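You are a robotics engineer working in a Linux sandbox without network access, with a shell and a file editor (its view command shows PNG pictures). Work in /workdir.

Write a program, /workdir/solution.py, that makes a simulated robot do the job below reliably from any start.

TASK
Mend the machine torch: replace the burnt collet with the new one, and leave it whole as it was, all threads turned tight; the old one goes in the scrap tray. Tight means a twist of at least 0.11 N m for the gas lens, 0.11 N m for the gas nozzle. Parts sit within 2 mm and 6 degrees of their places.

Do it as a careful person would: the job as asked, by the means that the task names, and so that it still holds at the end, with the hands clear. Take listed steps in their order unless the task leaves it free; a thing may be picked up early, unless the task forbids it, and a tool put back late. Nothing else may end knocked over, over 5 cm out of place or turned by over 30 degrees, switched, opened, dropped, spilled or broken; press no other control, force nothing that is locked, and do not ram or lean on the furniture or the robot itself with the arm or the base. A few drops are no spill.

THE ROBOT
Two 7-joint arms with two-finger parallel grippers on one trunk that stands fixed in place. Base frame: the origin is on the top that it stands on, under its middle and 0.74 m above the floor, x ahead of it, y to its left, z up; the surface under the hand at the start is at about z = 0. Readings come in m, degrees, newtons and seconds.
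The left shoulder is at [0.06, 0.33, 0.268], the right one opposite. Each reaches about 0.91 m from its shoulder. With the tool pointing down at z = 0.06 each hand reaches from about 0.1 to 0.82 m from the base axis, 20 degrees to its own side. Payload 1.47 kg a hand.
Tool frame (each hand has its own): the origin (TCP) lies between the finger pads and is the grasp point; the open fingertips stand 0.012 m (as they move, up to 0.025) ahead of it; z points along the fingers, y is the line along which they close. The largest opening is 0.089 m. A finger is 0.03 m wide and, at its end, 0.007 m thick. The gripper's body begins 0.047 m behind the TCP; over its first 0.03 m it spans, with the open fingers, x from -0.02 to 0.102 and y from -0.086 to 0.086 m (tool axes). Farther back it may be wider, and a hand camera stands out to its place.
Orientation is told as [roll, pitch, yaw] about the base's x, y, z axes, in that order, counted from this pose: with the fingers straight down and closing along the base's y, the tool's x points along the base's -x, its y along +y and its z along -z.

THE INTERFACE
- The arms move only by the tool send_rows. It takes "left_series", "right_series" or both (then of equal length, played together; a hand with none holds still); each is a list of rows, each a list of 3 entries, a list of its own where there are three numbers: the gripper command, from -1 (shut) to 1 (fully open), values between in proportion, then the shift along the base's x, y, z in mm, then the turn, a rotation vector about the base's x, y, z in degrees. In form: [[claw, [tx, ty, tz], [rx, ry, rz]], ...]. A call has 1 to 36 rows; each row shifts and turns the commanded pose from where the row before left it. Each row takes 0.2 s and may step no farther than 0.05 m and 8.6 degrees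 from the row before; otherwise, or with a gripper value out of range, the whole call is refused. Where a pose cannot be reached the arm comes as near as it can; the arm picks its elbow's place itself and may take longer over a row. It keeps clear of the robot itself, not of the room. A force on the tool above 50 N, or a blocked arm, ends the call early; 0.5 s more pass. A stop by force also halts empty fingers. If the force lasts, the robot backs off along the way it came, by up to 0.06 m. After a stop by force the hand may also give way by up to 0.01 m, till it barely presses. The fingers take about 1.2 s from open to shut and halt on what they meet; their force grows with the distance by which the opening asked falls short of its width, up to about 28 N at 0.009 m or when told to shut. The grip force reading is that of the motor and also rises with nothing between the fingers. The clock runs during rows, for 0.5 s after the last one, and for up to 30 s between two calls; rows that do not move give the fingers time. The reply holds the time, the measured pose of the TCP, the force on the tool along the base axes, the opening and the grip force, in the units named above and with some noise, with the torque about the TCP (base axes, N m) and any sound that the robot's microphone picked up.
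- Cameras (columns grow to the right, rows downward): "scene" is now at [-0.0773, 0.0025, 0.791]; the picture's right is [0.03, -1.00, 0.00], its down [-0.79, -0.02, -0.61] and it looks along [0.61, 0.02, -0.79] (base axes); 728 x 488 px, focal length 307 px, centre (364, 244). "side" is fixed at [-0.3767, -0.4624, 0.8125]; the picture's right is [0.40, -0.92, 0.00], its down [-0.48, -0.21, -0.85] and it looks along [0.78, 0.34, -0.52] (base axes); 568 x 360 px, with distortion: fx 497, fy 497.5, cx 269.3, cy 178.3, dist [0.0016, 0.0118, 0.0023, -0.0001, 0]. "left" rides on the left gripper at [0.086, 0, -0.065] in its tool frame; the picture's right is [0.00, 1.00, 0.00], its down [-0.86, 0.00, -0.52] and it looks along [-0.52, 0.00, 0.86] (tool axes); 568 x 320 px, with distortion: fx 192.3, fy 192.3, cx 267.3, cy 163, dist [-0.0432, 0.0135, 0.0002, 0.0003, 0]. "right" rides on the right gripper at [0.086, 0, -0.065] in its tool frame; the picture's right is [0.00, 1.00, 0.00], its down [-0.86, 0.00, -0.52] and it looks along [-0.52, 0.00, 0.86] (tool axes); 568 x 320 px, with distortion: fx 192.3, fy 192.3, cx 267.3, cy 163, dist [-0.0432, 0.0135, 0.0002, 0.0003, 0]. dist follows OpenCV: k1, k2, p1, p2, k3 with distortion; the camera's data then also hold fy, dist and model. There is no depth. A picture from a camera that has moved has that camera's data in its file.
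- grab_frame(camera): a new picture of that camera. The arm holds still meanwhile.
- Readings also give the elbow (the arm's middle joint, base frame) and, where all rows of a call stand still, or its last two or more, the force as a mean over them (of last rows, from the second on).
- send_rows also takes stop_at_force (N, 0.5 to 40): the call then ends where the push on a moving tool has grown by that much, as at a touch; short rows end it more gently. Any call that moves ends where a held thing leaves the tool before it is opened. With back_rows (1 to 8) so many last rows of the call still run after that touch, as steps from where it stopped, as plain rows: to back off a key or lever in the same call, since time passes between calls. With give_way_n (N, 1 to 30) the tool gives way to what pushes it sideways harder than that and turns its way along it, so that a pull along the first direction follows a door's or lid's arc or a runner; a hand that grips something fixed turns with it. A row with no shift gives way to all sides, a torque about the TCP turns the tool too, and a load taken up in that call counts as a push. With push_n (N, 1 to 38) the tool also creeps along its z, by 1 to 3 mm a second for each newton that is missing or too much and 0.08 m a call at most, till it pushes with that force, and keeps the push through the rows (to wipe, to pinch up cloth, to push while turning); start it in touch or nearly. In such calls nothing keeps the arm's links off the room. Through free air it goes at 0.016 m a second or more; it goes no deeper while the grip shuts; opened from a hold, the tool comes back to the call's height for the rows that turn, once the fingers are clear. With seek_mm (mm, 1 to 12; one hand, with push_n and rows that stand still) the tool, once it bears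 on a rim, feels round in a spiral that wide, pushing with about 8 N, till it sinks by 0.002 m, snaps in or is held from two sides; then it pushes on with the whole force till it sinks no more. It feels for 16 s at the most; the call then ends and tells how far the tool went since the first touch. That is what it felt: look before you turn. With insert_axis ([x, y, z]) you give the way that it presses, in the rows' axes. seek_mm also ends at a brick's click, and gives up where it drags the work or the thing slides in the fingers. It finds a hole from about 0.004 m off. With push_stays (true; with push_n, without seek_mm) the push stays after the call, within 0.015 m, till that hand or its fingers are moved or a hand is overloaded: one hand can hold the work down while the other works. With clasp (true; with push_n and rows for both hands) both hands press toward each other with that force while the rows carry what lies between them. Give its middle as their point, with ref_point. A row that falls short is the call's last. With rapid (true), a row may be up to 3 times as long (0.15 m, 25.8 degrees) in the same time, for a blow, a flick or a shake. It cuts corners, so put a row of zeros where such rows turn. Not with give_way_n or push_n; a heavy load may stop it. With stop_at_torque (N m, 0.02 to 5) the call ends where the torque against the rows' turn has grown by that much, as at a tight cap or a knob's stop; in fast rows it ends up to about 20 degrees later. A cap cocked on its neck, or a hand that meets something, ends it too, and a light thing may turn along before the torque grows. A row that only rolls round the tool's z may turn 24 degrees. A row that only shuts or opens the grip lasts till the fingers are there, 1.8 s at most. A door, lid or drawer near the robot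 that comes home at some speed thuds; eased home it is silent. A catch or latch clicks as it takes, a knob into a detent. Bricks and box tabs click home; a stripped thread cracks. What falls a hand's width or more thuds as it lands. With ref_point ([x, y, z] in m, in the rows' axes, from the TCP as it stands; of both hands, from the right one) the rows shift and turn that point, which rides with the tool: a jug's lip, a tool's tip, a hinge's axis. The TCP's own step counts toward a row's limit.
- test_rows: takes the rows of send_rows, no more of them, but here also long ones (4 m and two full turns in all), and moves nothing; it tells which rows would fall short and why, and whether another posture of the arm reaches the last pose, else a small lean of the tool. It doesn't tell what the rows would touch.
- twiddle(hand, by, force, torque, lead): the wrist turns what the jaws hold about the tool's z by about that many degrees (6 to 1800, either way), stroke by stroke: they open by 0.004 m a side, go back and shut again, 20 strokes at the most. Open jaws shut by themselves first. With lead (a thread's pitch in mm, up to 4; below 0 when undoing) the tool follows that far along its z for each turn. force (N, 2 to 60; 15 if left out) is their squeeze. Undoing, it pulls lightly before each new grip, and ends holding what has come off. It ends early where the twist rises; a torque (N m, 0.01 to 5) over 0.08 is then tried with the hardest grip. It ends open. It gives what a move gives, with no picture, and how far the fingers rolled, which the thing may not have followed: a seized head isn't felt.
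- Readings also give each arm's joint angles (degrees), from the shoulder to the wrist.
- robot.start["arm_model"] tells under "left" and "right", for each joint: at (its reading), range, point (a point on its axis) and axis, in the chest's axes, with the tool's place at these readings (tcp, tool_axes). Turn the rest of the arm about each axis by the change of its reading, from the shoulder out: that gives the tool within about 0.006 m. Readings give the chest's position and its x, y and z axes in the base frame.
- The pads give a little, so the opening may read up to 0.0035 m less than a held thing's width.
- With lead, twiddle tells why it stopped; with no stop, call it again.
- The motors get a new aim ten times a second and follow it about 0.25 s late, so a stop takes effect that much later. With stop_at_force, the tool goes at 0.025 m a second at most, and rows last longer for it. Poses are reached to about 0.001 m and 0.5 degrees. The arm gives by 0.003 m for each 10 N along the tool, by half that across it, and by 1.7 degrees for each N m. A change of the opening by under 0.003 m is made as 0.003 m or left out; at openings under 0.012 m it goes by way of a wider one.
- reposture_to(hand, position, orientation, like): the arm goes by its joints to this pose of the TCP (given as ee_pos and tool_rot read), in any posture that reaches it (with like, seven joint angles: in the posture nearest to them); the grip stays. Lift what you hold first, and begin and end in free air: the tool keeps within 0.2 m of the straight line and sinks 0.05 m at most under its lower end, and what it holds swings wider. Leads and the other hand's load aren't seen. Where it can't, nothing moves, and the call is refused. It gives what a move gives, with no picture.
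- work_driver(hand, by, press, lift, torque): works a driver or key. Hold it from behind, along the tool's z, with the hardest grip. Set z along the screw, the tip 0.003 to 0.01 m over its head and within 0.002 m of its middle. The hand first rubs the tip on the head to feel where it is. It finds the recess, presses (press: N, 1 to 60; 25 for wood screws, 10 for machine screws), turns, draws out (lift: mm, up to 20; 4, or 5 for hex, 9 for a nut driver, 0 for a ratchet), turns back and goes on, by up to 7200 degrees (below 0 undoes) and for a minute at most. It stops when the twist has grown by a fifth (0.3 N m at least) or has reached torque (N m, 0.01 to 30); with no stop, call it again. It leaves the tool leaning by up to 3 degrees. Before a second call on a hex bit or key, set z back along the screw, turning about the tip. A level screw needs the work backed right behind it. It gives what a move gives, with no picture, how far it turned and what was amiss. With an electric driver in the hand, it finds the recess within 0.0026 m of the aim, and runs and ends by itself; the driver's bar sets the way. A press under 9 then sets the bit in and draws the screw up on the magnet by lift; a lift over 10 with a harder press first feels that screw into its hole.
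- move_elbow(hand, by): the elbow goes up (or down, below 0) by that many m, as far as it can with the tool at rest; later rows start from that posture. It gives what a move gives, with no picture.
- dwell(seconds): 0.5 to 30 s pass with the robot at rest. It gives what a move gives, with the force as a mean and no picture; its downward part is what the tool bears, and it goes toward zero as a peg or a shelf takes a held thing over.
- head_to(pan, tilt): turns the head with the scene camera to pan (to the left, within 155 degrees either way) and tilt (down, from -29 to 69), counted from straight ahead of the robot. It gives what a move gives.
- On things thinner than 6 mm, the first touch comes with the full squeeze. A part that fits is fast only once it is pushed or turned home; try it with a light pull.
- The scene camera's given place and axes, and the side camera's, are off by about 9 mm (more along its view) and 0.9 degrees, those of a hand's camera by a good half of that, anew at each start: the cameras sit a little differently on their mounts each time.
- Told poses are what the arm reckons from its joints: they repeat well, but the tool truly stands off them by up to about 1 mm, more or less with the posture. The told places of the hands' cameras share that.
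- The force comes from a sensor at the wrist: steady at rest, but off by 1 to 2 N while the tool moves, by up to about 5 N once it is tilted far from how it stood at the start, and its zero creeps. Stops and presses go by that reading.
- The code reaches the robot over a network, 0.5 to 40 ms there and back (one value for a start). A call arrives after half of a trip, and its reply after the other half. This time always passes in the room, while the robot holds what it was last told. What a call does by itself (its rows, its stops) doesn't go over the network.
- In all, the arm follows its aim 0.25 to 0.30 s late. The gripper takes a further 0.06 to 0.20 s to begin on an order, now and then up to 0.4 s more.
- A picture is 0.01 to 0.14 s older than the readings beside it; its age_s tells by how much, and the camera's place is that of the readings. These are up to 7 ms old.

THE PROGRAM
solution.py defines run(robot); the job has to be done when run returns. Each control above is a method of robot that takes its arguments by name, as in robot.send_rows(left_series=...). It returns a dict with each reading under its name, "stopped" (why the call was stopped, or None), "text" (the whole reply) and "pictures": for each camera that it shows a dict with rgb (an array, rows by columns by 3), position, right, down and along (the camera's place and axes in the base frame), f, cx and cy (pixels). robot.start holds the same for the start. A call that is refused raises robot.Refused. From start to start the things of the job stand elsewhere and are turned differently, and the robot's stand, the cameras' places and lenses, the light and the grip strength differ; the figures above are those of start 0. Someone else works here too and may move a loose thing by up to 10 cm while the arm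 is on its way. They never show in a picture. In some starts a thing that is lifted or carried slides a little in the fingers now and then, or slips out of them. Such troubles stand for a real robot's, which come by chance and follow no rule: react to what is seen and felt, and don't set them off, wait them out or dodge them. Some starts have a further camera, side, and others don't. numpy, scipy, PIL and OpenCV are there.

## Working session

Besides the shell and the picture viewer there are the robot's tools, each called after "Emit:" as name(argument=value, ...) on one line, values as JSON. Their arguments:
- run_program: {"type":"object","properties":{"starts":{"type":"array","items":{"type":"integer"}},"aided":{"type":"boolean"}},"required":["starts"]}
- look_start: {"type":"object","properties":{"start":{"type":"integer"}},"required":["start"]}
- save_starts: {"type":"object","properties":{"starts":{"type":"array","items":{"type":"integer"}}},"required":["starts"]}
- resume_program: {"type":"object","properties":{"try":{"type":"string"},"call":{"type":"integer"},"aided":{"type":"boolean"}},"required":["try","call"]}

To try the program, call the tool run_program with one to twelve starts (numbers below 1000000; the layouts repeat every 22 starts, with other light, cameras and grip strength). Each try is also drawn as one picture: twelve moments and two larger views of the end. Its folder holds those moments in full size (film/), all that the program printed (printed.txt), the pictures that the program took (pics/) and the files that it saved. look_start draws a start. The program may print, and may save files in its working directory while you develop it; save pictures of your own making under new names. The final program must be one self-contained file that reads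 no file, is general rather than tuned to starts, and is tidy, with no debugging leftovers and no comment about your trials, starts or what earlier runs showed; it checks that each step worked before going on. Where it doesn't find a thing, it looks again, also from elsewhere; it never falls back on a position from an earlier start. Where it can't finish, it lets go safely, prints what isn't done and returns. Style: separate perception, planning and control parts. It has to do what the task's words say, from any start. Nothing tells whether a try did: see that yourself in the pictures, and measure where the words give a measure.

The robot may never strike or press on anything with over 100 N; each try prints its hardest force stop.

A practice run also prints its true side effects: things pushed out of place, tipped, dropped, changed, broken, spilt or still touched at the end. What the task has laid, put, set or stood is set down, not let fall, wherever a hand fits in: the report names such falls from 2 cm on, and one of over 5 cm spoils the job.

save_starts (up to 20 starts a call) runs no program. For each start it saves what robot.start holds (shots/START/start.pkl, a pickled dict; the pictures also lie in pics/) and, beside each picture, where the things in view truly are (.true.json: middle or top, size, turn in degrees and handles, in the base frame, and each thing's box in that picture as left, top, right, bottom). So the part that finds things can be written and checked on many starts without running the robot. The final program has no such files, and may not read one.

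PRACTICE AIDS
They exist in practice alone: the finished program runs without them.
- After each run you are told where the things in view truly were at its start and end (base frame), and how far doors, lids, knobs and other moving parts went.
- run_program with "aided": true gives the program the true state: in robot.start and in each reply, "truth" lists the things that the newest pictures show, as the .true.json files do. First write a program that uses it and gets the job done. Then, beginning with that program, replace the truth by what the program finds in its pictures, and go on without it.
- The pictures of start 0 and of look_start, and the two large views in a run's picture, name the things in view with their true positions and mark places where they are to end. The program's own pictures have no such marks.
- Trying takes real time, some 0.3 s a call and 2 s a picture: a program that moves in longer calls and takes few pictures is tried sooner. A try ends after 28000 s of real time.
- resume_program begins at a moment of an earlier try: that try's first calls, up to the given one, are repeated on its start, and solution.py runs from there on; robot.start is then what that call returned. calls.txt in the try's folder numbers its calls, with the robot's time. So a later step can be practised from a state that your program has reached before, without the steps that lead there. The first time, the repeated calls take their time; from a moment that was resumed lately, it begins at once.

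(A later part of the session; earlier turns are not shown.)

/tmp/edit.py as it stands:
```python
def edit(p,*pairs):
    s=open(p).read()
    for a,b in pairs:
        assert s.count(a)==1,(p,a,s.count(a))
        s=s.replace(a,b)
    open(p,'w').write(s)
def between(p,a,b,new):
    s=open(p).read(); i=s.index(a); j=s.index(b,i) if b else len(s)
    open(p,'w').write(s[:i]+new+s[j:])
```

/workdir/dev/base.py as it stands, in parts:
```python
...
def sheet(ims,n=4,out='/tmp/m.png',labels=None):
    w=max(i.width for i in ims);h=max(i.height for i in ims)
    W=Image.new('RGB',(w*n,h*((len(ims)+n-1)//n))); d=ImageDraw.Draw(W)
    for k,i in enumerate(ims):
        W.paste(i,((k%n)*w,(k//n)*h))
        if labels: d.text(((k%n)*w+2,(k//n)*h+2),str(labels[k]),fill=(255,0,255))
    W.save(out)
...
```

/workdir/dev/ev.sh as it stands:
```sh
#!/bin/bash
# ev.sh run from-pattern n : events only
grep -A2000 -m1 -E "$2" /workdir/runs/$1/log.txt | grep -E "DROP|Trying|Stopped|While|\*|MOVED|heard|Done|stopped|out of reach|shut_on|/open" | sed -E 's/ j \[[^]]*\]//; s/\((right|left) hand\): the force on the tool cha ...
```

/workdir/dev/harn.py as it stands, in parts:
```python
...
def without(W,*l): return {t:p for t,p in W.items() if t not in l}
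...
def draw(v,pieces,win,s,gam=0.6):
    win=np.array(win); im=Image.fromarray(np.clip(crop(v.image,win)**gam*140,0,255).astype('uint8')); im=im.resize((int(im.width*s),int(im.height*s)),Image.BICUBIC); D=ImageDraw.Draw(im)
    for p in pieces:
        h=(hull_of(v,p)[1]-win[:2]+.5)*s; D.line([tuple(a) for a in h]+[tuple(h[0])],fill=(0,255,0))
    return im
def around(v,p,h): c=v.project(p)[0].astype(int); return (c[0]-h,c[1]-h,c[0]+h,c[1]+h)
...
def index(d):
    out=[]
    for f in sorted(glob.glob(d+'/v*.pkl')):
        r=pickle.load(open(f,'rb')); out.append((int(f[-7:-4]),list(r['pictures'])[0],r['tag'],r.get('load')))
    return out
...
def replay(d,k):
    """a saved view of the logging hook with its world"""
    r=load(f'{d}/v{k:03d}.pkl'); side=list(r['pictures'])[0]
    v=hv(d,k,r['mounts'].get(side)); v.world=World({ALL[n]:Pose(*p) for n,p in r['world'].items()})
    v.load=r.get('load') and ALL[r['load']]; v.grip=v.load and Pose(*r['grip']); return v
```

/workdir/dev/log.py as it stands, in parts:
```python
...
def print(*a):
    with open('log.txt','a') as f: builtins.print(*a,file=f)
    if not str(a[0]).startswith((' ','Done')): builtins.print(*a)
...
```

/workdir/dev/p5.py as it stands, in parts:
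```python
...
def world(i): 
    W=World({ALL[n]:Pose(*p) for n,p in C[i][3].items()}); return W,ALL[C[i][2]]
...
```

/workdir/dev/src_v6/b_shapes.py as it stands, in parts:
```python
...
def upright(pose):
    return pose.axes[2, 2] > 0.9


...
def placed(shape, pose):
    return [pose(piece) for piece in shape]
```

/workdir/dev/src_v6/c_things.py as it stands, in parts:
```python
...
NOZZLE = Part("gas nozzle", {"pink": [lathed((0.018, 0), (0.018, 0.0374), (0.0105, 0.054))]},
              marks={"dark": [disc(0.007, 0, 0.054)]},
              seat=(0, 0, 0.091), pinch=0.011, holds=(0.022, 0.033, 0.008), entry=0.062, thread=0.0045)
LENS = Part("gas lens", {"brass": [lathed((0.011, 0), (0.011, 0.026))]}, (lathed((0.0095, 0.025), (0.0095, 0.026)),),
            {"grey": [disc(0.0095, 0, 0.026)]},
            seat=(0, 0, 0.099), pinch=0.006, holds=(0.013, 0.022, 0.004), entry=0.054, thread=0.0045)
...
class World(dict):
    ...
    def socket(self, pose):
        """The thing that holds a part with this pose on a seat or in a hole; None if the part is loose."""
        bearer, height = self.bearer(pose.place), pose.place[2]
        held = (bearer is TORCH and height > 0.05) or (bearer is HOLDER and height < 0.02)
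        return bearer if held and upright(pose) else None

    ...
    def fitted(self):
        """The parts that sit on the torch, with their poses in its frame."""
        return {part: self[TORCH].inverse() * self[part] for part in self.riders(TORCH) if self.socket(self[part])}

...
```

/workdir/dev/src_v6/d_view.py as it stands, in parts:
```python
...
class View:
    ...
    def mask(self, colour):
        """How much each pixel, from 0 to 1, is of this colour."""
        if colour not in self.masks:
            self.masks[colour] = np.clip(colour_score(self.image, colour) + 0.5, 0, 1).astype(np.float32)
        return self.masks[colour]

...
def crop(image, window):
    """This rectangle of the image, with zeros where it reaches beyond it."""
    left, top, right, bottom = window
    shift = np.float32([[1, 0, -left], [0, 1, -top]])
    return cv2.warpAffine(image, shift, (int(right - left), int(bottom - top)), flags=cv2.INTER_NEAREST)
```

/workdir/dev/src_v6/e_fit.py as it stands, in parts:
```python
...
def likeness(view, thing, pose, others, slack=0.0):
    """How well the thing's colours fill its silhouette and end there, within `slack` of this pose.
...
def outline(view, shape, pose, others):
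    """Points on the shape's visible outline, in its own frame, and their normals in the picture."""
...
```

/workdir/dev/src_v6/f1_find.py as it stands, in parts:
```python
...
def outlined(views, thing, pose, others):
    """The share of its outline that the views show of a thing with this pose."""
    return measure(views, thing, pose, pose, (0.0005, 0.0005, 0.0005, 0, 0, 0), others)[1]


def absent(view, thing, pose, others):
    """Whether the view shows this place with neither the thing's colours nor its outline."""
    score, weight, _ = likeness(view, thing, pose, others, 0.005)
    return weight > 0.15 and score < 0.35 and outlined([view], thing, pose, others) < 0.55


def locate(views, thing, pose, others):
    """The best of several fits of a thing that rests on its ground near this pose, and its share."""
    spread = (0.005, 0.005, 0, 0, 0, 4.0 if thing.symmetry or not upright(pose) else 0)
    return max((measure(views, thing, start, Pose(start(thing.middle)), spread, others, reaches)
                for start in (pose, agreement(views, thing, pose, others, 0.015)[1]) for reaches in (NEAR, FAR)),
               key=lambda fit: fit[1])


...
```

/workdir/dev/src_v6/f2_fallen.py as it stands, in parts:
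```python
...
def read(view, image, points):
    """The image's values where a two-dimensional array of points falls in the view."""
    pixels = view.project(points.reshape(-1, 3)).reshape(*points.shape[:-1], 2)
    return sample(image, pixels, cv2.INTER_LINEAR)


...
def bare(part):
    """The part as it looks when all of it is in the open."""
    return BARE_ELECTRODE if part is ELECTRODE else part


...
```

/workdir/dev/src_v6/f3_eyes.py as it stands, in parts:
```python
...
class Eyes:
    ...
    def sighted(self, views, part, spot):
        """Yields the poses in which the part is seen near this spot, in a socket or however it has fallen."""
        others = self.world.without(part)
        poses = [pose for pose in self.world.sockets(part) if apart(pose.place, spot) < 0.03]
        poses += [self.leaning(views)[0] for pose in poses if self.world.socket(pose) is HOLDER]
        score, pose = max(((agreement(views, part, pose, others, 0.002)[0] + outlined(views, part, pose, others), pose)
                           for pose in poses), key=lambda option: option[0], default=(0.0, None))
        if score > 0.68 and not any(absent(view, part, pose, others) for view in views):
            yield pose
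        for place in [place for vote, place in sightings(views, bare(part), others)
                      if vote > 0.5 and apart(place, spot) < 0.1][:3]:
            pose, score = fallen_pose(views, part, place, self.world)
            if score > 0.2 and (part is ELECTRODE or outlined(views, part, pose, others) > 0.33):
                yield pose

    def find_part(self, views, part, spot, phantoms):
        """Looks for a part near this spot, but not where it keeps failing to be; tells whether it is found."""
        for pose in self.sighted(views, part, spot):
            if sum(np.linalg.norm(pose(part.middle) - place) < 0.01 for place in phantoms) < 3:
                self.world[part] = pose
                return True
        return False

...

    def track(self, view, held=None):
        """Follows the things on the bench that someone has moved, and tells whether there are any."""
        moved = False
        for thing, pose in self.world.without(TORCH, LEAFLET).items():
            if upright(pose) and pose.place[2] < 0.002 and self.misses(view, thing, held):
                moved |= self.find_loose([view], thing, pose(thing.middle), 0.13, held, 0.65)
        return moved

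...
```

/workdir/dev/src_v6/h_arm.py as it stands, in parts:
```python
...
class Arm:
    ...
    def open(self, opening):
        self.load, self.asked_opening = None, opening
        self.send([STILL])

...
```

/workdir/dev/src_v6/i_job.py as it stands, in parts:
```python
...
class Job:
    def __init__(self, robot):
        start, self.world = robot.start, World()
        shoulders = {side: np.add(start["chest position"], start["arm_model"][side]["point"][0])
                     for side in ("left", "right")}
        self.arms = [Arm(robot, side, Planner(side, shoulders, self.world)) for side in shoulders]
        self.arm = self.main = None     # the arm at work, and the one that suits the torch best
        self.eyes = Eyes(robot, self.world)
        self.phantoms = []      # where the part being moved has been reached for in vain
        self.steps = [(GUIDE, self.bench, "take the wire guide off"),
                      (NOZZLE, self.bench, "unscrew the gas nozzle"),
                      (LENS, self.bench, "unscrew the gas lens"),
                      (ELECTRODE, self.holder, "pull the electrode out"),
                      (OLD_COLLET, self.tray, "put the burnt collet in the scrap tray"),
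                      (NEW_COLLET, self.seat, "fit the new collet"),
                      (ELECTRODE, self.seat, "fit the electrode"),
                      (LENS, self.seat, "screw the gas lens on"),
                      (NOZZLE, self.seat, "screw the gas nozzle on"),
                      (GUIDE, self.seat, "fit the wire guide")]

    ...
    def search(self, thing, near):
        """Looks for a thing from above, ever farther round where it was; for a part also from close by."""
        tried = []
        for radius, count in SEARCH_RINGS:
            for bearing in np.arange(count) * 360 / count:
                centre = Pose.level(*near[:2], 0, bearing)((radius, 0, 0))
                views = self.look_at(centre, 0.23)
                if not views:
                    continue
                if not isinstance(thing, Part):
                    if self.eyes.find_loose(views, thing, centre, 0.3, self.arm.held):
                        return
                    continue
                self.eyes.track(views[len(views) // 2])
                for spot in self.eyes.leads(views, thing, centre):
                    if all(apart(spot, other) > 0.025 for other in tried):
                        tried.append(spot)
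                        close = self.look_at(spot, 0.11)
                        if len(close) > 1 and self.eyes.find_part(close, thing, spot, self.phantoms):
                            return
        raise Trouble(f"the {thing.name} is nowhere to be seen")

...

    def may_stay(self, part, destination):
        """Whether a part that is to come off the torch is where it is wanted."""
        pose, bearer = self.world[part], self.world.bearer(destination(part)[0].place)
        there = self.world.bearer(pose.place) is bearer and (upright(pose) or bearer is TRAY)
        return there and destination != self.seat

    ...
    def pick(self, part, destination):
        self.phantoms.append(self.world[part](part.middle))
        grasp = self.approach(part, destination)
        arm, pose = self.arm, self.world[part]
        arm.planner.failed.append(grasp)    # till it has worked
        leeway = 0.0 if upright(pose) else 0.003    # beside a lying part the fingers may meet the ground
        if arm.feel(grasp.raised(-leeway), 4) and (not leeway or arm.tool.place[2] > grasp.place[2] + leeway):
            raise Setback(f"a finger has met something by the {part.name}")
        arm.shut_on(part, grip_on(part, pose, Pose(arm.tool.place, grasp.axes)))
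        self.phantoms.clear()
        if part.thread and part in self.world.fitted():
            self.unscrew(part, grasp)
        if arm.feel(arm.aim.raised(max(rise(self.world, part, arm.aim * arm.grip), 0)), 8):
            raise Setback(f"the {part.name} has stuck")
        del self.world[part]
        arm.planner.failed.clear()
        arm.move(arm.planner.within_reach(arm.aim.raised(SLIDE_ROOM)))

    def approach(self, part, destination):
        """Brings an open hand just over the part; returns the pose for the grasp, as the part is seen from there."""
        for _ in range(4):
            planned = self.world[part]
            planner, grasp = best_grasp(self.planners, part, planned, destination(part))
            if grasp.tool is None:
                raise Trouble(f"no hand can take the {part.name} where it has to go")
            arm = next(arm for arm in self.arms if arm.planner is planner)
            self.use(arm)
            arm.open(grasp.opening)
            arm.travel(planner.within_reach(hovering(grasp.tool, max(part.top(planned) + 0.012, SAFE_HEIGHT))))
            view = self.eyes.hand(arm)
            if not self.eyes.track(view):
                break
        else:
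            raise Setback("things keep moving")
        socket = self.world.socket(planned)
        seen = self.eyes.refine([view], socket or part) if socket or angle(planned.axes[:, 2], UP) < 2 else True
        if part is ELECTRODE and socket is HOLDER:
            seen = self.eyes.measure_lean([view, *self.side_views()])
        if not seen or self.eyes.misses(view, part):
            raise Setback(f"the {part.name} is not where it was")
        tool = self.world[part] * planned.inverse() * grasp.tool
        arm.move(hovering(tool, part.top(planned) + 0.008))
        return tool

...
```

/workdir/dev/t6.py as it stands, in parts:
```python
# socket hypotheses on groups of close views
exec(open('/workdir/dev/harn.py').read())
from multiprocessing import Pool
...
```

Emit:
run_program(starts=[601,602,603,606,612,613,614,615,616,617,618,619], aided=true)

```text
start 601: the program ran to its end; ended at 890 s after 442 calls; force stops 0; side effects: none; picture: runs/029_start601/film.png
truly, at the start (base frame, m): insulator ring middle [0.6, -0.075, 0.088], turned 0.0 degrees; new collet middle [0.324, -0.145, 0.016], turned -155.0 degrees; wire guide middle [0.634, -0.075, 0.12], turned 0.0 degrees; gas nozzle middle [0.6, -0.075, 0.118], turned 0.0 degrees; scrap top [0.39, 0.05, 0.004], turned 0.0 degrees; slotted block middle [0.4, -0.225, 0.014], turned 9.0 degrees; scrap tray middle [0.39, 0.05, 0.013], turned 0.0 degrees; spares holder middle [0.41, -0.07, 0.015], turned 0.0 degrees
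truly, at the end (base frame, m): insulator ring middle [0.6, -0.075, 0.088], turned 0.0 degrees; new collet middle [0.6, -0.075, 0.102], turned 145.0 degrees; wire guide middle [0.634, -0.075, 0.12], turned 0.0 degrees; gas nozzle middle [0.6, -0.075, 0.118], turned 4.0 degrees; scrap top [0.39, 0.05, 0.004], turned 0.0 degrees
Trying again, since the wire guide has left the fingers.
Trying again, since the wire guide has left the fingers.

start 602: the program ran to its end; ended at 577 s after 303 calls; force stops 0; side effects: none; picture: runs/029_start602/film.png
truly, at the start (base frame, m): insulator ring middle [0.65, -0.025, 0.088], turned 0.0 degrees; new collet middle [0.53, -0.085, 0.016], turned -106.0 degrees; wire guide middle [0.684, -0.025, 0.12], turned 0.0 degrees; gas nozzle middle [0.65, -0.025, 0.118], turned 0.0 degrees; scrap top [0.44, 0.1, 0.004], turned 0.0 degrees; slotted block middle [0.45, -0.175, 0.014], turned 9.0 degrees; scrap tray middle [0.44, 0.1, 0.013], turned 0.0 degrees; spares holder middle [0.46, -0.02, 0.015], turned 0.0 degrees
truly, at the end (base frame, m): insulator ring middle [0.65, -0.025, 0.088], turned 0.0 degrees; new collet middle [0.65, -0.025, 0.102], turned -154.0 degrees; wire guide middle [0.684, -0.025, 0.12], turned 0.0 degrees; gas nozzle middle [0.65, -0.025, 0.118], turned 8.0 degrees; burnt collet middle [0.44, 0.099, 0.02], turned 60.0 degrees; scrap top [0.44, 0.1, 0.004], turned 0.0 degrees

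start 603: the program ran to its end; ended at 566 s after 257 calls; force stops 0; side effects: none; picture: runs/029_start603/film.png
truly, at the start (base frame, m): insulator ring middle [0.407, -0.371, 0.088], turned -45.0 degrees; new collet middle [0.396, -0.262, 0.016], turned 32.0 degrees; wire guide middle [0.43, -0.395, 0.12], turned -45.0 degrees; gas nozzle middle [0.407, -0.371, 0.118], turned -45.0 degrees; scrap top [0.346, -0.134, 0.004], turned -45.0 degrees; spares holder middle [0.276, -0.233, 0.015], turned -45.0 degrees; slotted block middle [0.159, -0.336, 0.014], turned -36.0 degrees; scrap tray middle [0.346, -0.134, 0.013], turned -45.0 degrees; leaflet middle [0.684, -0.272, 0.133], turned -53.0 degrees
truly, at the end (base frame, m): insulator ring middle [0.407, -0.371, 0.088], turned -45.0 degrees; new collet middle [0.396, -0.262, 0.016], turned 32.0 degrees; wire guide middle [0.297, -0.493, 0.035], turned -30.0 degrees; gas lens middle [0.407, -0.371, 0.112], turned -45.0 degrees; gas nozzle middle [0.548, -0.514, 0.027], turned -40.0 degrees; scrap top [0.346, -0.134, 0.004], turned -45.0 degrees
Trying again, since the gas lens is not where it was.
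Trying again, since the gas lens is not where it was.
Trying again, since the gas lens is not where it was.
Stopped, since the gas lens is nowhere to be seen.
Not done: unscrew the gas lens.
Not done: pull the electrode out.
Not done: put the burnt collet in the scrap tray.
Not done: fit the new collet.
Not done: fit the electrode.
Not done: screw the gas lens on.
Not done: screw the gas nozzle on.
Not done: fit the wire guide.

start 606: the program ran to its end; ended at 600 s after 306 calls; force stops 0; side effects: none; picture: runs/029_start606/film.png
truly, at the start (base frame, m): insulator ring middle [0.6, -0.075, 0.088], turned 0.0 degrees; new collet middle [0.53, -0.003, 0.016], turned -17.0 degrees; wire guide middle [0.634, -0.075, 0.12], turned 0.0 degrees; gas nozzle middle [0.6, -0.075, 0.118], turned 0.0 degrees; scrap top [0.39, 0.05, 0.004], turned 0.0 degrees; slotted block middle [0.4, -0.225, 0.014], turned 9.0 degrees; spares holder middle [0.41, -0.07, 0.015], turned 0.0 degrees; scrap tray middle [0.39, 0.05, 0.013], turned 0.0 degrees
truly, at the end (base frame, m): insulator ring middle [0.6, -0.075, 0.088], turned 0.0 degrees; new collet middle [0.6, -0.075, 0.102], turned -78.0 degrees; wire guide middle [0.634, -0.075, 0.12], turned 0.0 degrees; gas nozzle middle [0.6, -0.075, 0.118], turned 9.0 degrees; burnt collet middle [0.39, 0.05, 0.02], turned 60.0 degrees; scrap top [0.39, 0.05, 0.004], turned 0.0 degrees

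start 612: the program ran to its end; ended at 562 s after 306 calls; force stops 0; side effects: none; picture: runs/029_start612/film.png
truly, at the start (base frame, m): insulator ring middle [0.6, -0.025, 0.088], turned 0.0 degrees; new collet middle [0.542, -0.162, 0.016], turned 90.0 degrees; wire guide middle [0.634, -0.025, 0.12], turned 0.0 degrees; gas nozzle middle [0.6, -0.025, 0.118], turned 0.0 degrees; scrap top [0.39, 0.1, 0.004], turned 0.0 degrees; slotted block middle [0.4, -0.175, 0.014], turned 9.0 degrees; spares holder middle [0.41, -0.02, 0.015], turned 0.0 degrees; scrap tray middle [0.39, 0.1, 0.013], turned 0.0 degrees
truly, at the end (base frame, m): insulator ring middle [0.6, -0.025, 0.088], turned 0.0 degrees; new collet middle [0.6, -0.025, 0.102], turned 91.0 degrees; wire guide middle [0.634, -0.025, 0.12], turned 0.0 degrees; gas nozzle middle [0.6, -0.025, 0.118], turned 11.0 degrees; burnt collet middle [0.391, 0.099, 0.02], turned 61.0 degrees; scrap top [0.39, 0.1, 0.004], turned 0.0 degrees

start 613: the program ran to its end; ended at 709 s after 364 calls; force stops 0; side effects: none; picture: runs/029_start613/film.png
truly, at the start (base frame, m): insulator ring middle [0.225, -0.1, 0.088], turned -90.0 degrees; new collet middle [0.351, 0.199, 0.016], turned -153.0 degrees; wire guide middle [0.225, -0.134, 0.12], turned -90.0 degrees; gas lens middle [0.225, -0.1, 0.112], turned -90.0 degrees; gas nozzle middle [0.225, -0.1, 0.118], turned -90.0 degrees; scrap top [0.35, 0.11, 0.004], turned -90.0 degrees; leaflet middle [0.538, -0.045, 0.133], turned -96.0 degrees; spares holder middle [0.23, 0.09, 0.015], turned -90.0 degrees; scrap tray middle [0.35, 0.11, 0.013], turned -90.0 degrees
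truly, at the end (base frame, m): insulator ring middle [0.225, -0.1, 0.088], turned -90.0 degrees; new collet middle [0.225, -0.1, 0.102], turned -14.0 degrees; pointed tungsten electrode middle [0.225, -0.1, 0.118], turned -118.0 degrees; wire guide middle [0.225, -0.134, 0.12], turned -90.0 degrees; gas lens middle [0.225, -0.1, 0.112], turned 157.0 degrees; gas nozzle middle [0.225, -0.1, 0.118], turned -82.0 degrees; burnt collet middle [0.351, 0.11, 0.02], turned -144.0 degrees; scrap top [0.35, 0.11, 0.004], turned -90.0 degrees
Trying again, since the fingers have missed the gas lens.

start 614: the program ran to its end; ended at 566 s after 305 calls; force stops 0; side effects: none; picture: runs/029_start614/film.png
truly, at the start (base frame, m): insulator ring middle [0.65, -0.025, 0.088], turned 0.0 degrees; new collet middle [0.564, 0.025, 0.016], turned -105.0 degrees; wire guide middle [0.684, -0.025, 0.12], turned 0.0 degrees; gas nozzle middle [0.65, -0.025, 0.118], turned 0.0 degrees; scrap top [0.44, 0.1, 0.004], turned 0.0 degrees; scrap tray middle [0.44, 0.1, 0.013], turned 0.0 degrees; spares holder middle [0.46, -0.02, 0.015], turned 0.0 degrees; slotted block middle [0.45, -0.175, 0.014], turned 9.0 degrees
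truly, at the end (base frame, m): insulator ring middle [0.65, -0.025, 0.088], turned 0.0 degrees; new collet middle [0.65, -0.025, 0.102], turned -105.0 degrees; wire guide middle [0.684, -0.025, 0.12], turned 0.0 degrees; gas nozzle middle [0.65, -0.025, 0.118], turned 10.0 degrees; burnt collet middle [0.44, 0.1, 0.02], turned 62.0 degrees; scrap top [0.44, 0.1, 0.004], turned 0.0 degrees

start 615: the program ran to its end; ended at 609 s after 323 calls; force stops 0; side effects: none; picture: runs/029_start615/film.png
truly, at the start (base frame, m): insulator ring middle [0.6, -0.025, 0.088], turned 0.0 degrees; new collet middle [0.472, -0.122, 0.016], turned -47.0 degrees; wire guide middle [0.634, -0.025, 0.12], turned 0.0 degrees; gas nozzle middle [0.6, -0.025, 0.118], turned 0.0 degrees; scrap top [0.39, 0.1, 0.004], turned 0.0 degrees; slotted block middle [0.4, -0.175, 0.014], turned 9.0 degrees; spares holder middle [0.41, -0.02, 0.015], turned 0.0 degrees; scrap tray middle [0.39, 0.1, 0.013], turned 0.0 degrees; leaflet middle [0.625, 0.282, 0.133], turned -7.0 degrees
truly, at the end (base frame, m): insulator ring middle [0.6, -0.025, 0.088], turned 0.0 degrees; new collet middle [0.6, -0.025, 0.102], turned -37.0 degrees; wire guide middle [0.634, -0.025, 0.12], turned 0.0 degrees; gas nozzle middle [0.6, -0.025, 0.118], turned 9.0 degrees; burnt collet middle [0.39, 0.1, 0.02], turned 75.0 degrees; scrap top [0.39, 0.1, 0.004], turned 0.0 degrees
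Trying again, since the burnt collet has left the fingers.

start 616: the program ran to its end; ended at 626 s after 333 calls; force stops 0; side effects: none; picture: runs/029_start616/film.png
truly, at the start (base frame, m): insulator ring middle [0.6, -0.075, 0.088], turned 0.0 degrees; new collet middle [0.429, -0.155, 0.016], turned -41.0 degrees; wire guide middle [0.634, -0.075, 0.12], turned 0.0 degrees; gas nozzle middle [0.6, -0.075, 0.118], turned 0.0 degrees; scrap top [0.39, 0.05, 0.004], turned 0.0 degrees; scrap tray middle [0.39, 0.05, 0.013], turned 0.0 degrees; slotted block middle [0.4, -0.225, 0.014], turned 9.0 degrees; leaflet middle [0.598, 0.224, 0.133], turned 1.0 degrees; spares holder middle [0.41, -0.07, 0.015], turned 0.0 degrees
truly, at the end (base frame, m): insulator ring middle [0.6, -0.075, 0.088], turned 0.0 degrees; new collet middle [0.6, -0.075, 0.102], turned -118.0 degrees; wire guide middle [0.634, -0.075, 0.12], turned 0.0 degrees; gas nozzle middle [0.6, -0.075, 0.118], turned 5.0 degrees; burnt collet middle [0.388, 0.05, 0.02], turned -22.0 degrees; scrap top [0.39, 0.05, 0.004], turned 0.0 degrees
Trying again, since the electrode has left the fingers.

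start 617: the program ran to its end; ended at 635 s after 340 calls; force stops 0; side effects: none; picture: runs/029_start617/film.png
truly, at the start (base frame, m): insulator ring middle [0.65, -0.075, 0.088], turned 0.0 degrees; new collet middle [0.554, 0.008, 0.016], turned -46.0 degrees; wire guide middle [0.684, -0.075, 0.12], turned 0.0 degrees; gas nozzle middle [0.65, -0.075, 0.118], turned 0.0 degrees; scrap top [0.44, 0.05, 0.004], turned 0.0 degrees; scrap tray middle [0.44, 0.05, 0.013], turned 0.0 degrees; spares holder middle [0.46, -0.07, 0.015], turned 0.0 degrees; slotted block middle [0.45, -0.225, 0.014], turned 9.0 degrees
truly, at the end (base frame, m): insulator ring middle [0.65, -0.075, 0.088], turned 0.0 degrees; new collet middle [0.65, -0.075, 0.102], turned 57.0 degrees; wire guide middle [0.684, -0.075, 0.12], turned 1.0 degrees; gas nozzle middle [0.65, -0.075, 0.118], turned 6.0 degrees; burnt collet middle [0.44, 0.049, 0.02], turned 61.0 degrees; scrap top [0.44, 0.05, 0.004], turned 0.0 degrees
Trying again, since the electrode has left the fingers.

start 618: the program ran to its end; ended at 855 s after 414 calls; force stops 0; side effects: none; picture: runs/029_start618/film.png
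truly, at the start (base frame, m): insulator ring middle [0.225, -0.1, 0.088], turned -90.0 degrees; new collet middle [0.165, 0.004, 0.016], turned -131.0 degrees; wire guide middle [0.225, -0.134, 0.12], turned -90.0 degrees; gas lens middle [0.225, -0.1, 0.112], turned -90.0 degrees; gas nozzle middle [0.225, -0.1, 0.118], turned -90.0 degrees; scrap top [0.35, 0.11, 0.004], turned -90.0 degrees; leaflet middle [0.542, -0.099, 0.133], turned -84.0 degrees; scrap tray middle [0.35, 0.11, 0.013], turned -90.0 degrees; spares holder middle [0.23, 0.09, 0.015], turned -90.0 degrees
truly, at the end (base frame, m): insulator ring middle [0.225, -0.1, 0.088], turned -90.0 degrees; new collet middle [0.225, -0.1, 0.102], turned -67.0 degrees; wire guide middle [0.225, -0.134, 0.12], turned -90.0 degrees; gas nozzle middle [0.225, -0.1, 0.118], turned -77.0 degrees; burnt collet middle [0.352, 0.111, 0.02], turned 13.0 degrees; scrap top [0.35, 0.11, 0.004], turned -90.0 degrees
Trying again, since the gas lens has left the fingers.
Trying again, since the electrode has left the fingers.
Trying again, since the electrode has left the fingers.

start 619: the program ran to its end; ended at 568 s after 303 calls; force stops 0; side effects: none; picture: runs/029_start619/film.png
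truly, at the start (base frame, m): insulator ring middle [0.65, -0.025, 0.088], turned 0.0 degrees; new collet middle [0.608, 0.09, 0.016], turned -17.0 degrees; wire guide middle [0.684, -0.025, 0.12], turned 0.0 degrees; gas nozzle middle [0.65, -0.025, 0.118], turned 0.0 degrees; scrap top [0.44, 0.1, 0.004], turned 0.0 degrees; scrap tray middle [0.44, 0.1, 0.013], turned 0.0 degrees; spares holder middle [0.46, -0.02, 0.015], turned 0.0 degrees; slotted block middle [0.45, -0.175, 0.014], turned 9.0 degrees
truly, at the end (base frame, m): insulator ring middle [0.65, -0.025, 0.088], turned 0.0 degrees; new collet middle [0.65, -0.025, 0.102], turned -17.0 degrees; wire guide middle [0.684, -0.025, 0.12], turned 0.0 degrees; gas nozzle middle [0.65, -0.025, 0.118], turned 5.0 degrees; burnt collet middle [0.44, 0.1, 0.02], turned 55.0 degrees; scrap top [0.44, 0.1, 0.004], turned 0.0 degrees
```

```bash
cd /workdir; dev/ev.sh 029_start603 "Done: unscrew the gas nozzle" 20; echo; grep -n -B14 -A25 "Trying" runs/029_start613/log.txt | sed -E 's/ j \[[^]]*\]//; s/\((right|left) hand\): the force on the tool changed by as much as was asked.*/TOUCH/' | cut -c1-190
cat > /tmp/a.py <<'EOF'
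exec(open('/workdir/dev/harn.py').read())
d='/workdir/runs/029_start603'
ims=[]
for k,side,tag,ld in index(d)[:30]:
    if tag!='approach': continue
    v=replay(d,k); W=v.world
    if NOZZLE in W.fitted(): continue
    o=W.without(LENS); p=W[LENS]
    print(k,likeness(v,LENS,p,o,0.005)[:2],likeness(v,LENS,p,o,0.002)[:2],outlined([v],LENS,p,o))
    win=around(v,p(LENS.middle),45)
    ims.append(draw(v,placed(LENS.shape,p),win,4))
    for c in ('brass','grey'): ims.append(Image.fromarray((255*crop(v.mask(c),win)).astype('uint8')).resize((360,360)).convert('RGB'))
sheet(ims[:3],3)
EOF
python3 /tmp/a.py
```

```text
Done: unscrew the gas nozzle.
      r pick/approach/open 1 t 167.5 p [0.5468, -0.5126, 0.0909] r [0.1, 0.2, 165.2] F [0.1, -0.4, 0.5] w 0.042 
   * refine True torch at [ 0.4065 -0.3717  0.    ] yaw -44.8 lean 0.0 ERR [-0.5 -0.7]
   * MISSES gas lens at [ 0.4065 -0.3717  0.099 ] yaw -44.8 lean 0.0 ERR [-0.5 -0.7 -0. ] tyaw -45.0 ttilt 0
Trying again, since the gas lens is not where it was.
   * find_part True gas lens at [ 0.4065 -0.3717  0.1035] yaw -44.8 lean 0.0 ERR [-0.5 -0.7  4.5] tyaw -45.0 ttilt 0
      r pick/approach/open 1 t 199.9 p [0.4073, -0.3528, 0.2224] r [0.3, 0.1, -91.7] F [-0.1, -0.3, 0.3] w 0.042 
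   * refine True torch at [ 0.406  -0.3714  0.    ] yaw -44.7 lean 0.0 ERR [-1.  -0.4]
   * MISSES gas lens at [ 0.406  -0.3714  0.1035] yaw -44.7 lean 0.0 ERR [-1.  -0.4  4.5] tyaw -45.0 ttilt 0
Trying again, since the gas lens is not where it was.
   * find_part True gas lens at [ 0.406  -0.3714  0.1035] yaw -44.7 lean 0.0 ERR [-1.  -0.4  4.5] tyaw -45.0 ttilt 0
      r pick/approach/open 1 t 233.0 p [0.4068, -0.3528, 0.222] r [0.2, 0.2, -91.6] F [0.0, -0.3, 0.6] w 0.042 
   * refine True torch at [ 0.406  -0.3712  0.    ] yaw -44.8 lean 0.0 ERR [-1.  -0.2]
   * MISSES gas lens at [ 0.406  -0.3712  0.1035] yaw -44.8 lean 0.0 ERR [-1.  -0.2  4.5] tyaw -45.0 ttilt 0
Trying again, since the gas lens is not where it was.
   * find_part False gas lens at [ 0.406  -0.3712  0.1035] yaw -44.8 lean 0.0 ERR [-1.  -0.2  4.5] tyaw -45.0 ttilt 0
   * find_part False gas lens at [ 0.406  -0.3712  0.1035] yaw -44.8 lean 0.0 ERR [-1.  -0.2  4.5] tyaw -45.0 ttilt 0
   * find_part False gas lens at [ 0.406  -0.3712  0.1035] yaw -44.8 lean 0.0
   * find_part False gas lens at [ 0.406  -0.3712  0.1035] yaw -44.8 lean 0.0
   * find_part False gas lens at [ 0.406  -0.3712  0.1035] yaw -44.8 lean 0.0 ERR [-1.  -0.2  4.5] tyaw -45.0 ttilt 0

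216-      r move/go/follow 2 t 347.3 p [0.2262, -0.1005, 0.1945] e [ 0.  -0.9  0. ] r [0.2, 0.0, -120.8] F [-0.1, 0.1, -0.4] Tz -0.01 w 0.0041 
217-      r insert/feel/follow 20 t 351.9 p [0.2265, -0.1, 0.1762] e [ 0.3 -0.4 -0.3] r [0.2, 0.0, -120.8] F [-0.5, 0.2, 0.2] Tz 0.0 w 0.0041 
218-      r insert/feel/follow 11 t 354.3 p [0.2264, -0.0996, 0.1489] e [ 0.2  0.  -0. ] r [0.2, 0.0, -120.8] F [-0.7, -0.2, 0.8] Tz 0.0 w 0.0041 stopped in row 9 TOUCH
219-      r transfer/put/open 1 t 355.4 p [0.2264, -0.0997, 0.1488] e [ 0.2 -0.1 -0.1] r [0.2, 0.0, -120.8] F [-0.4, 0.1, 0.3] Tz 0.0 w 0.0241 
220-      r move/go/follow 3 t 356.6 p [0.226, -0.1002, 0.1886] e [-0.2 -0.6  0.1] r [0.2, 0.1, -120.8] F [-0.1, 0.0, -0.1] Tz -0.01 w 0.0241 
221-   v031 right put
222-Done: fit the electrode.
223-      r pick/approach/open 1 t 358.1 p [0.226, -0.1002, 0.1886] e [-0.2 -0.6  0.1] r [0.2, 0.0, -120.8] F [-0.1, 0.1, -0.2] Tz -0.01 w 0.0422 
224-      r travel/go/follow 11 t 360.8 p [0.3441, -0.2028, 0.107] e [-0.1 -0.5  0.5] r [0.1, 0.1, -134.9] F [-0.6, -0.1, 0.0] Tz 0.0 w 0.0422 
225-   v032 right approach
226-   * refine True gas lens at [ 0.3449 -0.201   0.    ] yaw -105.0 lean 0.0 ERR [ 0.9 -1.  -0. ] tyaw -84.0 ttilt 0 cpu 0.2
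227-      r move/go/follow 3 t 362.3 p [0.3442, -0.2014, 0.0585] e [-0.7 -0.4 -0. ] r [0.1, 0.1, -134.9] F [-0.2, 0.0, -0.3] Tz 0.0 w 0.0422 
228-      r pick/feel/follow 7 t 364.2 p [0.3443, -0.2014, 0.0301] e [-0.6 -0.4 -0.4] r [0.1, 0.1, -134.9] F [-0.2, 0.1, -0.3] Tz 0.0 w 0.0422 
229-      r transfer/pick/shut_on 1 t 365.8 p [0.3443, -0.2014, 0.0301] e [-0.6 -0.4 -0.4] r [0.2, 0.1, -134.9] F [-0.2, 0.0, -0.2] Tz 0.0 w 0.0 
230:Trying again, since the fingers have missed the gas lens.
231-      r transfer/free_hand/open 1 t 366.9 p [0.3443, -0.2014, 0.0301] e [-0.6 -0.4 -0.4] r [0.2, 0.1, -134.9] F [-0.2, -0.1, -0.1] Tz 0.0 w 0.0119 
232-      r move/go/follow 3 t 368.1 p [0.3451, -0.2013, 0.0806] e [ 0.2 -0.3  0.1] r [0.1, 0.1, -134.9] F [0.0, -0.1, -0.2] Tz 0.0 w 0.0119 
233-      r travel/go/follow 20 t 372.7 p [0.3752, -0.2875, 0.23] e [ 0.1 -0.7 -0. ] r [0.3, 0.1, 109.4] F [-0.6, 0.1, 0.1] Tz -0.01 w 0.0119 
234-   MOVED gas lens [0.344, -0.2, 0.013] [0.396, -0.242, 0.013] -84.0 0
235-   v033 right look_at
236-      r travel/go/follow 17 t 376.7 p [0.4278, -0.1636, 0.23] e [-0.  -0.2 -0. ] r [0.3, 0.0, -155.5] F [-0.4, 0.0, -0.2] Tz -0.01 w 0.0119 
237-   v034 right look_at
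238-      r travel/go/follow 17 t 380.7 p [0.3, -0.1217, 0.2305] e [-0.3  0.   0.5] r [0.4, 0.2, -60.7] F [-0.3, 0.1, -0.1] Tz -0.01 w 0.0119 
239-   v035 right look_at
240-   * MISSES gas lens at [ 0.3449 -0.201   0.    ] yaw -105.0 lean 0.0 ERR [-51.1  41.   -0. ] tyaw -84.0 ttilt 0
241-   * find_loose False gas lens at [ 0.3449 -0.201   0.    ] yaw -105.0 lean 0.0 ERR [-51.1  41.   -0. ] tyaw -84.0 ttilt 0 cpu 0.0
242-      r travel/go/follow 31 t 387.6 p [0.3943, -0.2646, 0.1131] e [-0.1 -0.2 -0. ] r [0.4, 0.1, 99.4] F [-0.7, 0.2, -0.2] Tz -0.01 w 0.0119 
243-   v036 right look_at
244-      r travel/go/follow 20 t 392.2 p [0.497, -0.2191, 0.2631] e [ 0.1 -0.4 -0. ] r [0.1, -0.1, -166.1] F [-0.5, 0.1, 0.0] Tz -0.01 w 0.0119 
245-   v037 right look_at
246-      r travel/go/follow 19 t 396.7 p [0.3846, -0.2282, 0.1134] e [-0.4 -0.5  0.3] r [0.2, 0.0, -70.6] F [-0.2, -0.4, 0.0] Tz -0.01 w 0.0119 
247-   v038 right look_at
248-   * find_part True gas lens at [ 0.3973 -0.2427  0.    ] yaw 7.4 lean 0.0 ERR [ 1.3 -0.7  0. ] tyaw -84.0 ttilt 0 cpu 11.5
249-      r travel/go/follow 19 t 412.5 p [0.1995, -0.6294, 0.4182] e [-0.1 -0.3  0.1] r [0.3, 0.1, -155.1] F [-0.8, 0.2, -0.5] Tz -0.02 w 0.0119 
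250-      l travel/go/follow 24 t 417.8 p [0.226, -0.1002, 0.2298] e [-0.4 -0.  -0.2] r [0.0, -0.1, 6.2] F [0.2, 0.7, 0.6] Tz -0.01 w 0.0887 
251-   v039 left use
252-      l travel/go/follow 12 t 420.8 p [0.2259, -0.1, 0.1903] e [-0.5  0.2  0.3] r [0.2, -0.2, 61.1] F [0.3, 0.6, 0.6] Tz 0.0 w 0.0887 
253-   v040 left use
254-      l travel/go/follow 12 t 423.9 p [0.2268, -0.1002, 0.2499] e [ 0.4 -0.  -0.1] r [0.3, 0.0, 111.1] F [0.2, 0.6, 0.6] Tz 0.01 w 0.0887 
255-   v041 left use
14 (0.29416516423225403, 0.4013057351112366) (0.38076362013816833, 0.10983970016241074) 0.5614035087719298
21 (0.32162415981292725, 0.6938634514808655) (0.34943148493766785, 0.2317442148923874) 0.5117647058823529
28 (0.3213708996772766, 0.6826958060264587) (0.34174609184265137, 0.1558232605457306) 0.4588235294117647
```

View /tmp/m.png

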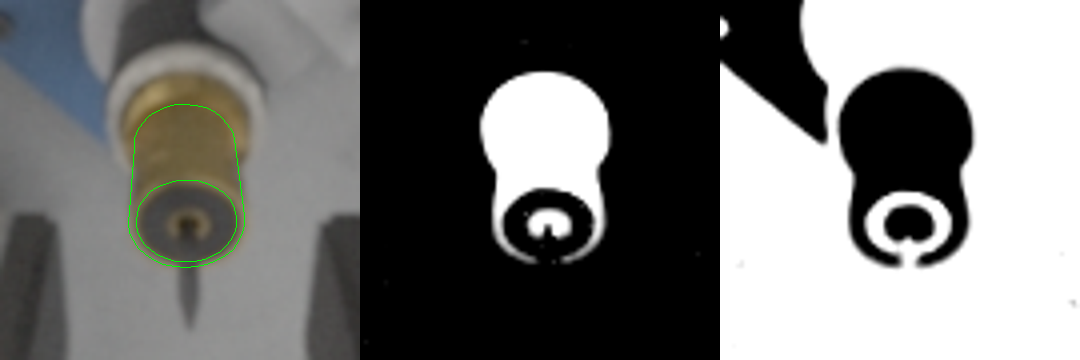

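```bash
cd /workdir; cat > /tmp/e4.py <<'EOF'
exec(open('/workdir/dev/edit.py').read())
between('/workdir/src/f1_find.py','def absent(','def locate(','')
edit('/workdir/src/f3_eyes.py',("if score > 0.68 and not any(absent(view, part, pose, others) for view in views):","if score > 0.68:"))
between('/workdir/src/f3_eyes.py','    def find_part(','    def track(','''    def find_part(self, views, part, spot, plausible):
        """Looks for a part near this spot, and tells whether it is found."""
        for pose in filter(plausible, self.sighted(views, part, spot)):
            self.world[part] = pose
            return True
        return False

    def misses(self, view, thing, held=None):
        """Whether the view shows the thing's place with neither its colours nor its outline."""
        others, pose = {**self.world.without(thing), **(held or {})}, self.world[thing]
        if thing is LENS and self.world.socket(pose):   # one view can't tell it from the brass under it
            return False
        thing = thing if upright(pose) else bare(thing)
        score, weight, _ = likeness(view, thing, pose, others, 0.005)
        return weight > 0.15 and score < 0.35 and outlined([view], thing, pose, others) < 0.55

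''')
edit('/workdir/src/i_job.py',
("self.phantoms = []      # where the part being moved has been reached for in vain","self.reached = []       # where a hand has reached for the part being moved, without getting hold of it"),
("self.eyes.find_part(close, thing, spot, self.phantoms):","self.eyes.find_part(\n                                close, thing, spot, lambda pose: self.tries_at(thing, pose) < 4):"),
("self.phantoms.append(","self.reached.append("),("self.phantoms.clear()","self.reached.clear()"),
("""    def may_stay(self""","""    def tries_at(self, part, pose):
        return sum(np.linalg.norm(pose(part.middle) - place) < 0.01 for place in self.reached)

    def may_stay(self"""),
("""        if not seen or self.eyes.misses(view, part):
""","""        if (not seen or self.eyes.misses(view, part)) and self.tries_at(part, planned) < 2:
"""))
EOF
python3 /tmp/e4.py; dev/build.sh dev/log.py; for s in 601 615 616 617 618; do echo "=== $s"; dev/ev.sh 029_start$s "Trying" 400 | grep -E "Trying|find_part|heard|MISS|Done" | head -24; done
```

```text
=== 601
Trying again, since the wire guide has left the fingers.
   * find_part True wire guide at [ 0.5271 -0.4309  0.018 ] yaw 63.0 lean 90.0 ERR [-0.7 -0.3  0. ] tyaw 62.0 ttilt 90
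   * find_part True wire guide at [ 0.6183 -0.2752  0.018 ] yaw -176.7 lean 90.0 ERR [-1.2 -0.4  0. ] tyaw -177.0 ttilt 90
Done: take the wire guide off.
Done: unscrew the gas nozzle.
Done: unscrew the gas lens.
Done: pull the electrode out.
Done: put the burnt collet in the scrap tray.
Done: fit the new collet.
Done: fit the electrode.
Done: screw the gas lens on.
Done: screw the gas nozzle on.
Trying again, since the wire guide has left the fingers.
   * find_part True wire guide at [ 0.6422 -0.296   0.018 ] yaw 106.2 lean 90.0 ERR [-0.8  0.7  0. ] tyaw 106.0 ttilt 90
   * find_part True wire guide at [ 0.1948 -0.1562  0.018 ] yaw 166.2 lean 90.0 ERR [-1.7 -0.3  0. ] tyaw 167.0 ttilt 90
Done: fit the wire guide.
=== 615
Trying again, since the burnt collet has left the fingers.
   * find_part True burnt collet at [ 0.5996 -0.0258  0.086 ] yaw -0.6 lean 0.0 ERR [-0.4 -0.8 -0.5] tyaw 14.0 ttilt 0
Done: put the burnt collet in the scrap tray.
Done: fit the new collet.
Done: fit the electrode.
Done: screw the gas lens on.
Done: screw the gas nozzle on.
Done: fit the wire guide.
=== 616
Trying again, since the electrode has left the fingers.
   * find_part True electrode at [ 0.4609 -0.0705  0.0061] yaw -0.7 lean 5.3 ERR [ 1.9  0.9 -0.6] tyaw 13.0 ttilt 5
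Done: fit the electrode.
Done: screw the gas lens on.
Done: screw the gas nozzle on.
Done: fit the wire guide.
=== 617
Trying again, since the electrode has left the fingers.
   * find_part True electrode at [ 0.5094 -0.0703  0.006 ] yaw 0.3 lean 0.2 ERR [-0.5 -0.3 -0.5] tyaw -7.0 ttilt 0
Done: fit the electrode.
Done: screw the gas lens on.
Done: screw the gas nozzle on.
Done: fit the wire guide.
=== 618
Trying again, since the gas lens has left the fingers.
   * find_part True gas lens at [ 0.2814 -0.2816  0.026 ] yaw 116.3 lean 180.0 ERR [-1.6 -0.6  0. ] tyaw -60.0 ttilt 180
   * find_part True gas lens at [ 0.4416 -0.5123  0.011 ] yaw 85.6 lean 90.0 ERR [-0.5  0.7  0. ] tyaw 9.0 ttilt 90
Done: unscrew the gas lens.
Done: pull the electrode out.
Done: put the burnt collet in the scrap tray.
Done: fit the new collet.
Trying again, since the electrode has left the fingers.
   * find_part True electrode at [0.2289 0.0396 0.006 ] yaw -89.7 lean 0.2 ERR [-1.2 -0.5 -0.5] tyaw -90.0 ttilt 0
Trying again, since the electrode has left the fingers.
   * find_part True electrode at [0.2287 0.0391 0.006 ] yaw -89.9 lean 0.0 ERR [-1.3  0.1 -0.5] tyaw -96.0 ttilt 0
Done: fit the electrode.
Done: screw the gas lens on.
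Done: screw the gas nozzle on.
Done: fit the wire guide.
```

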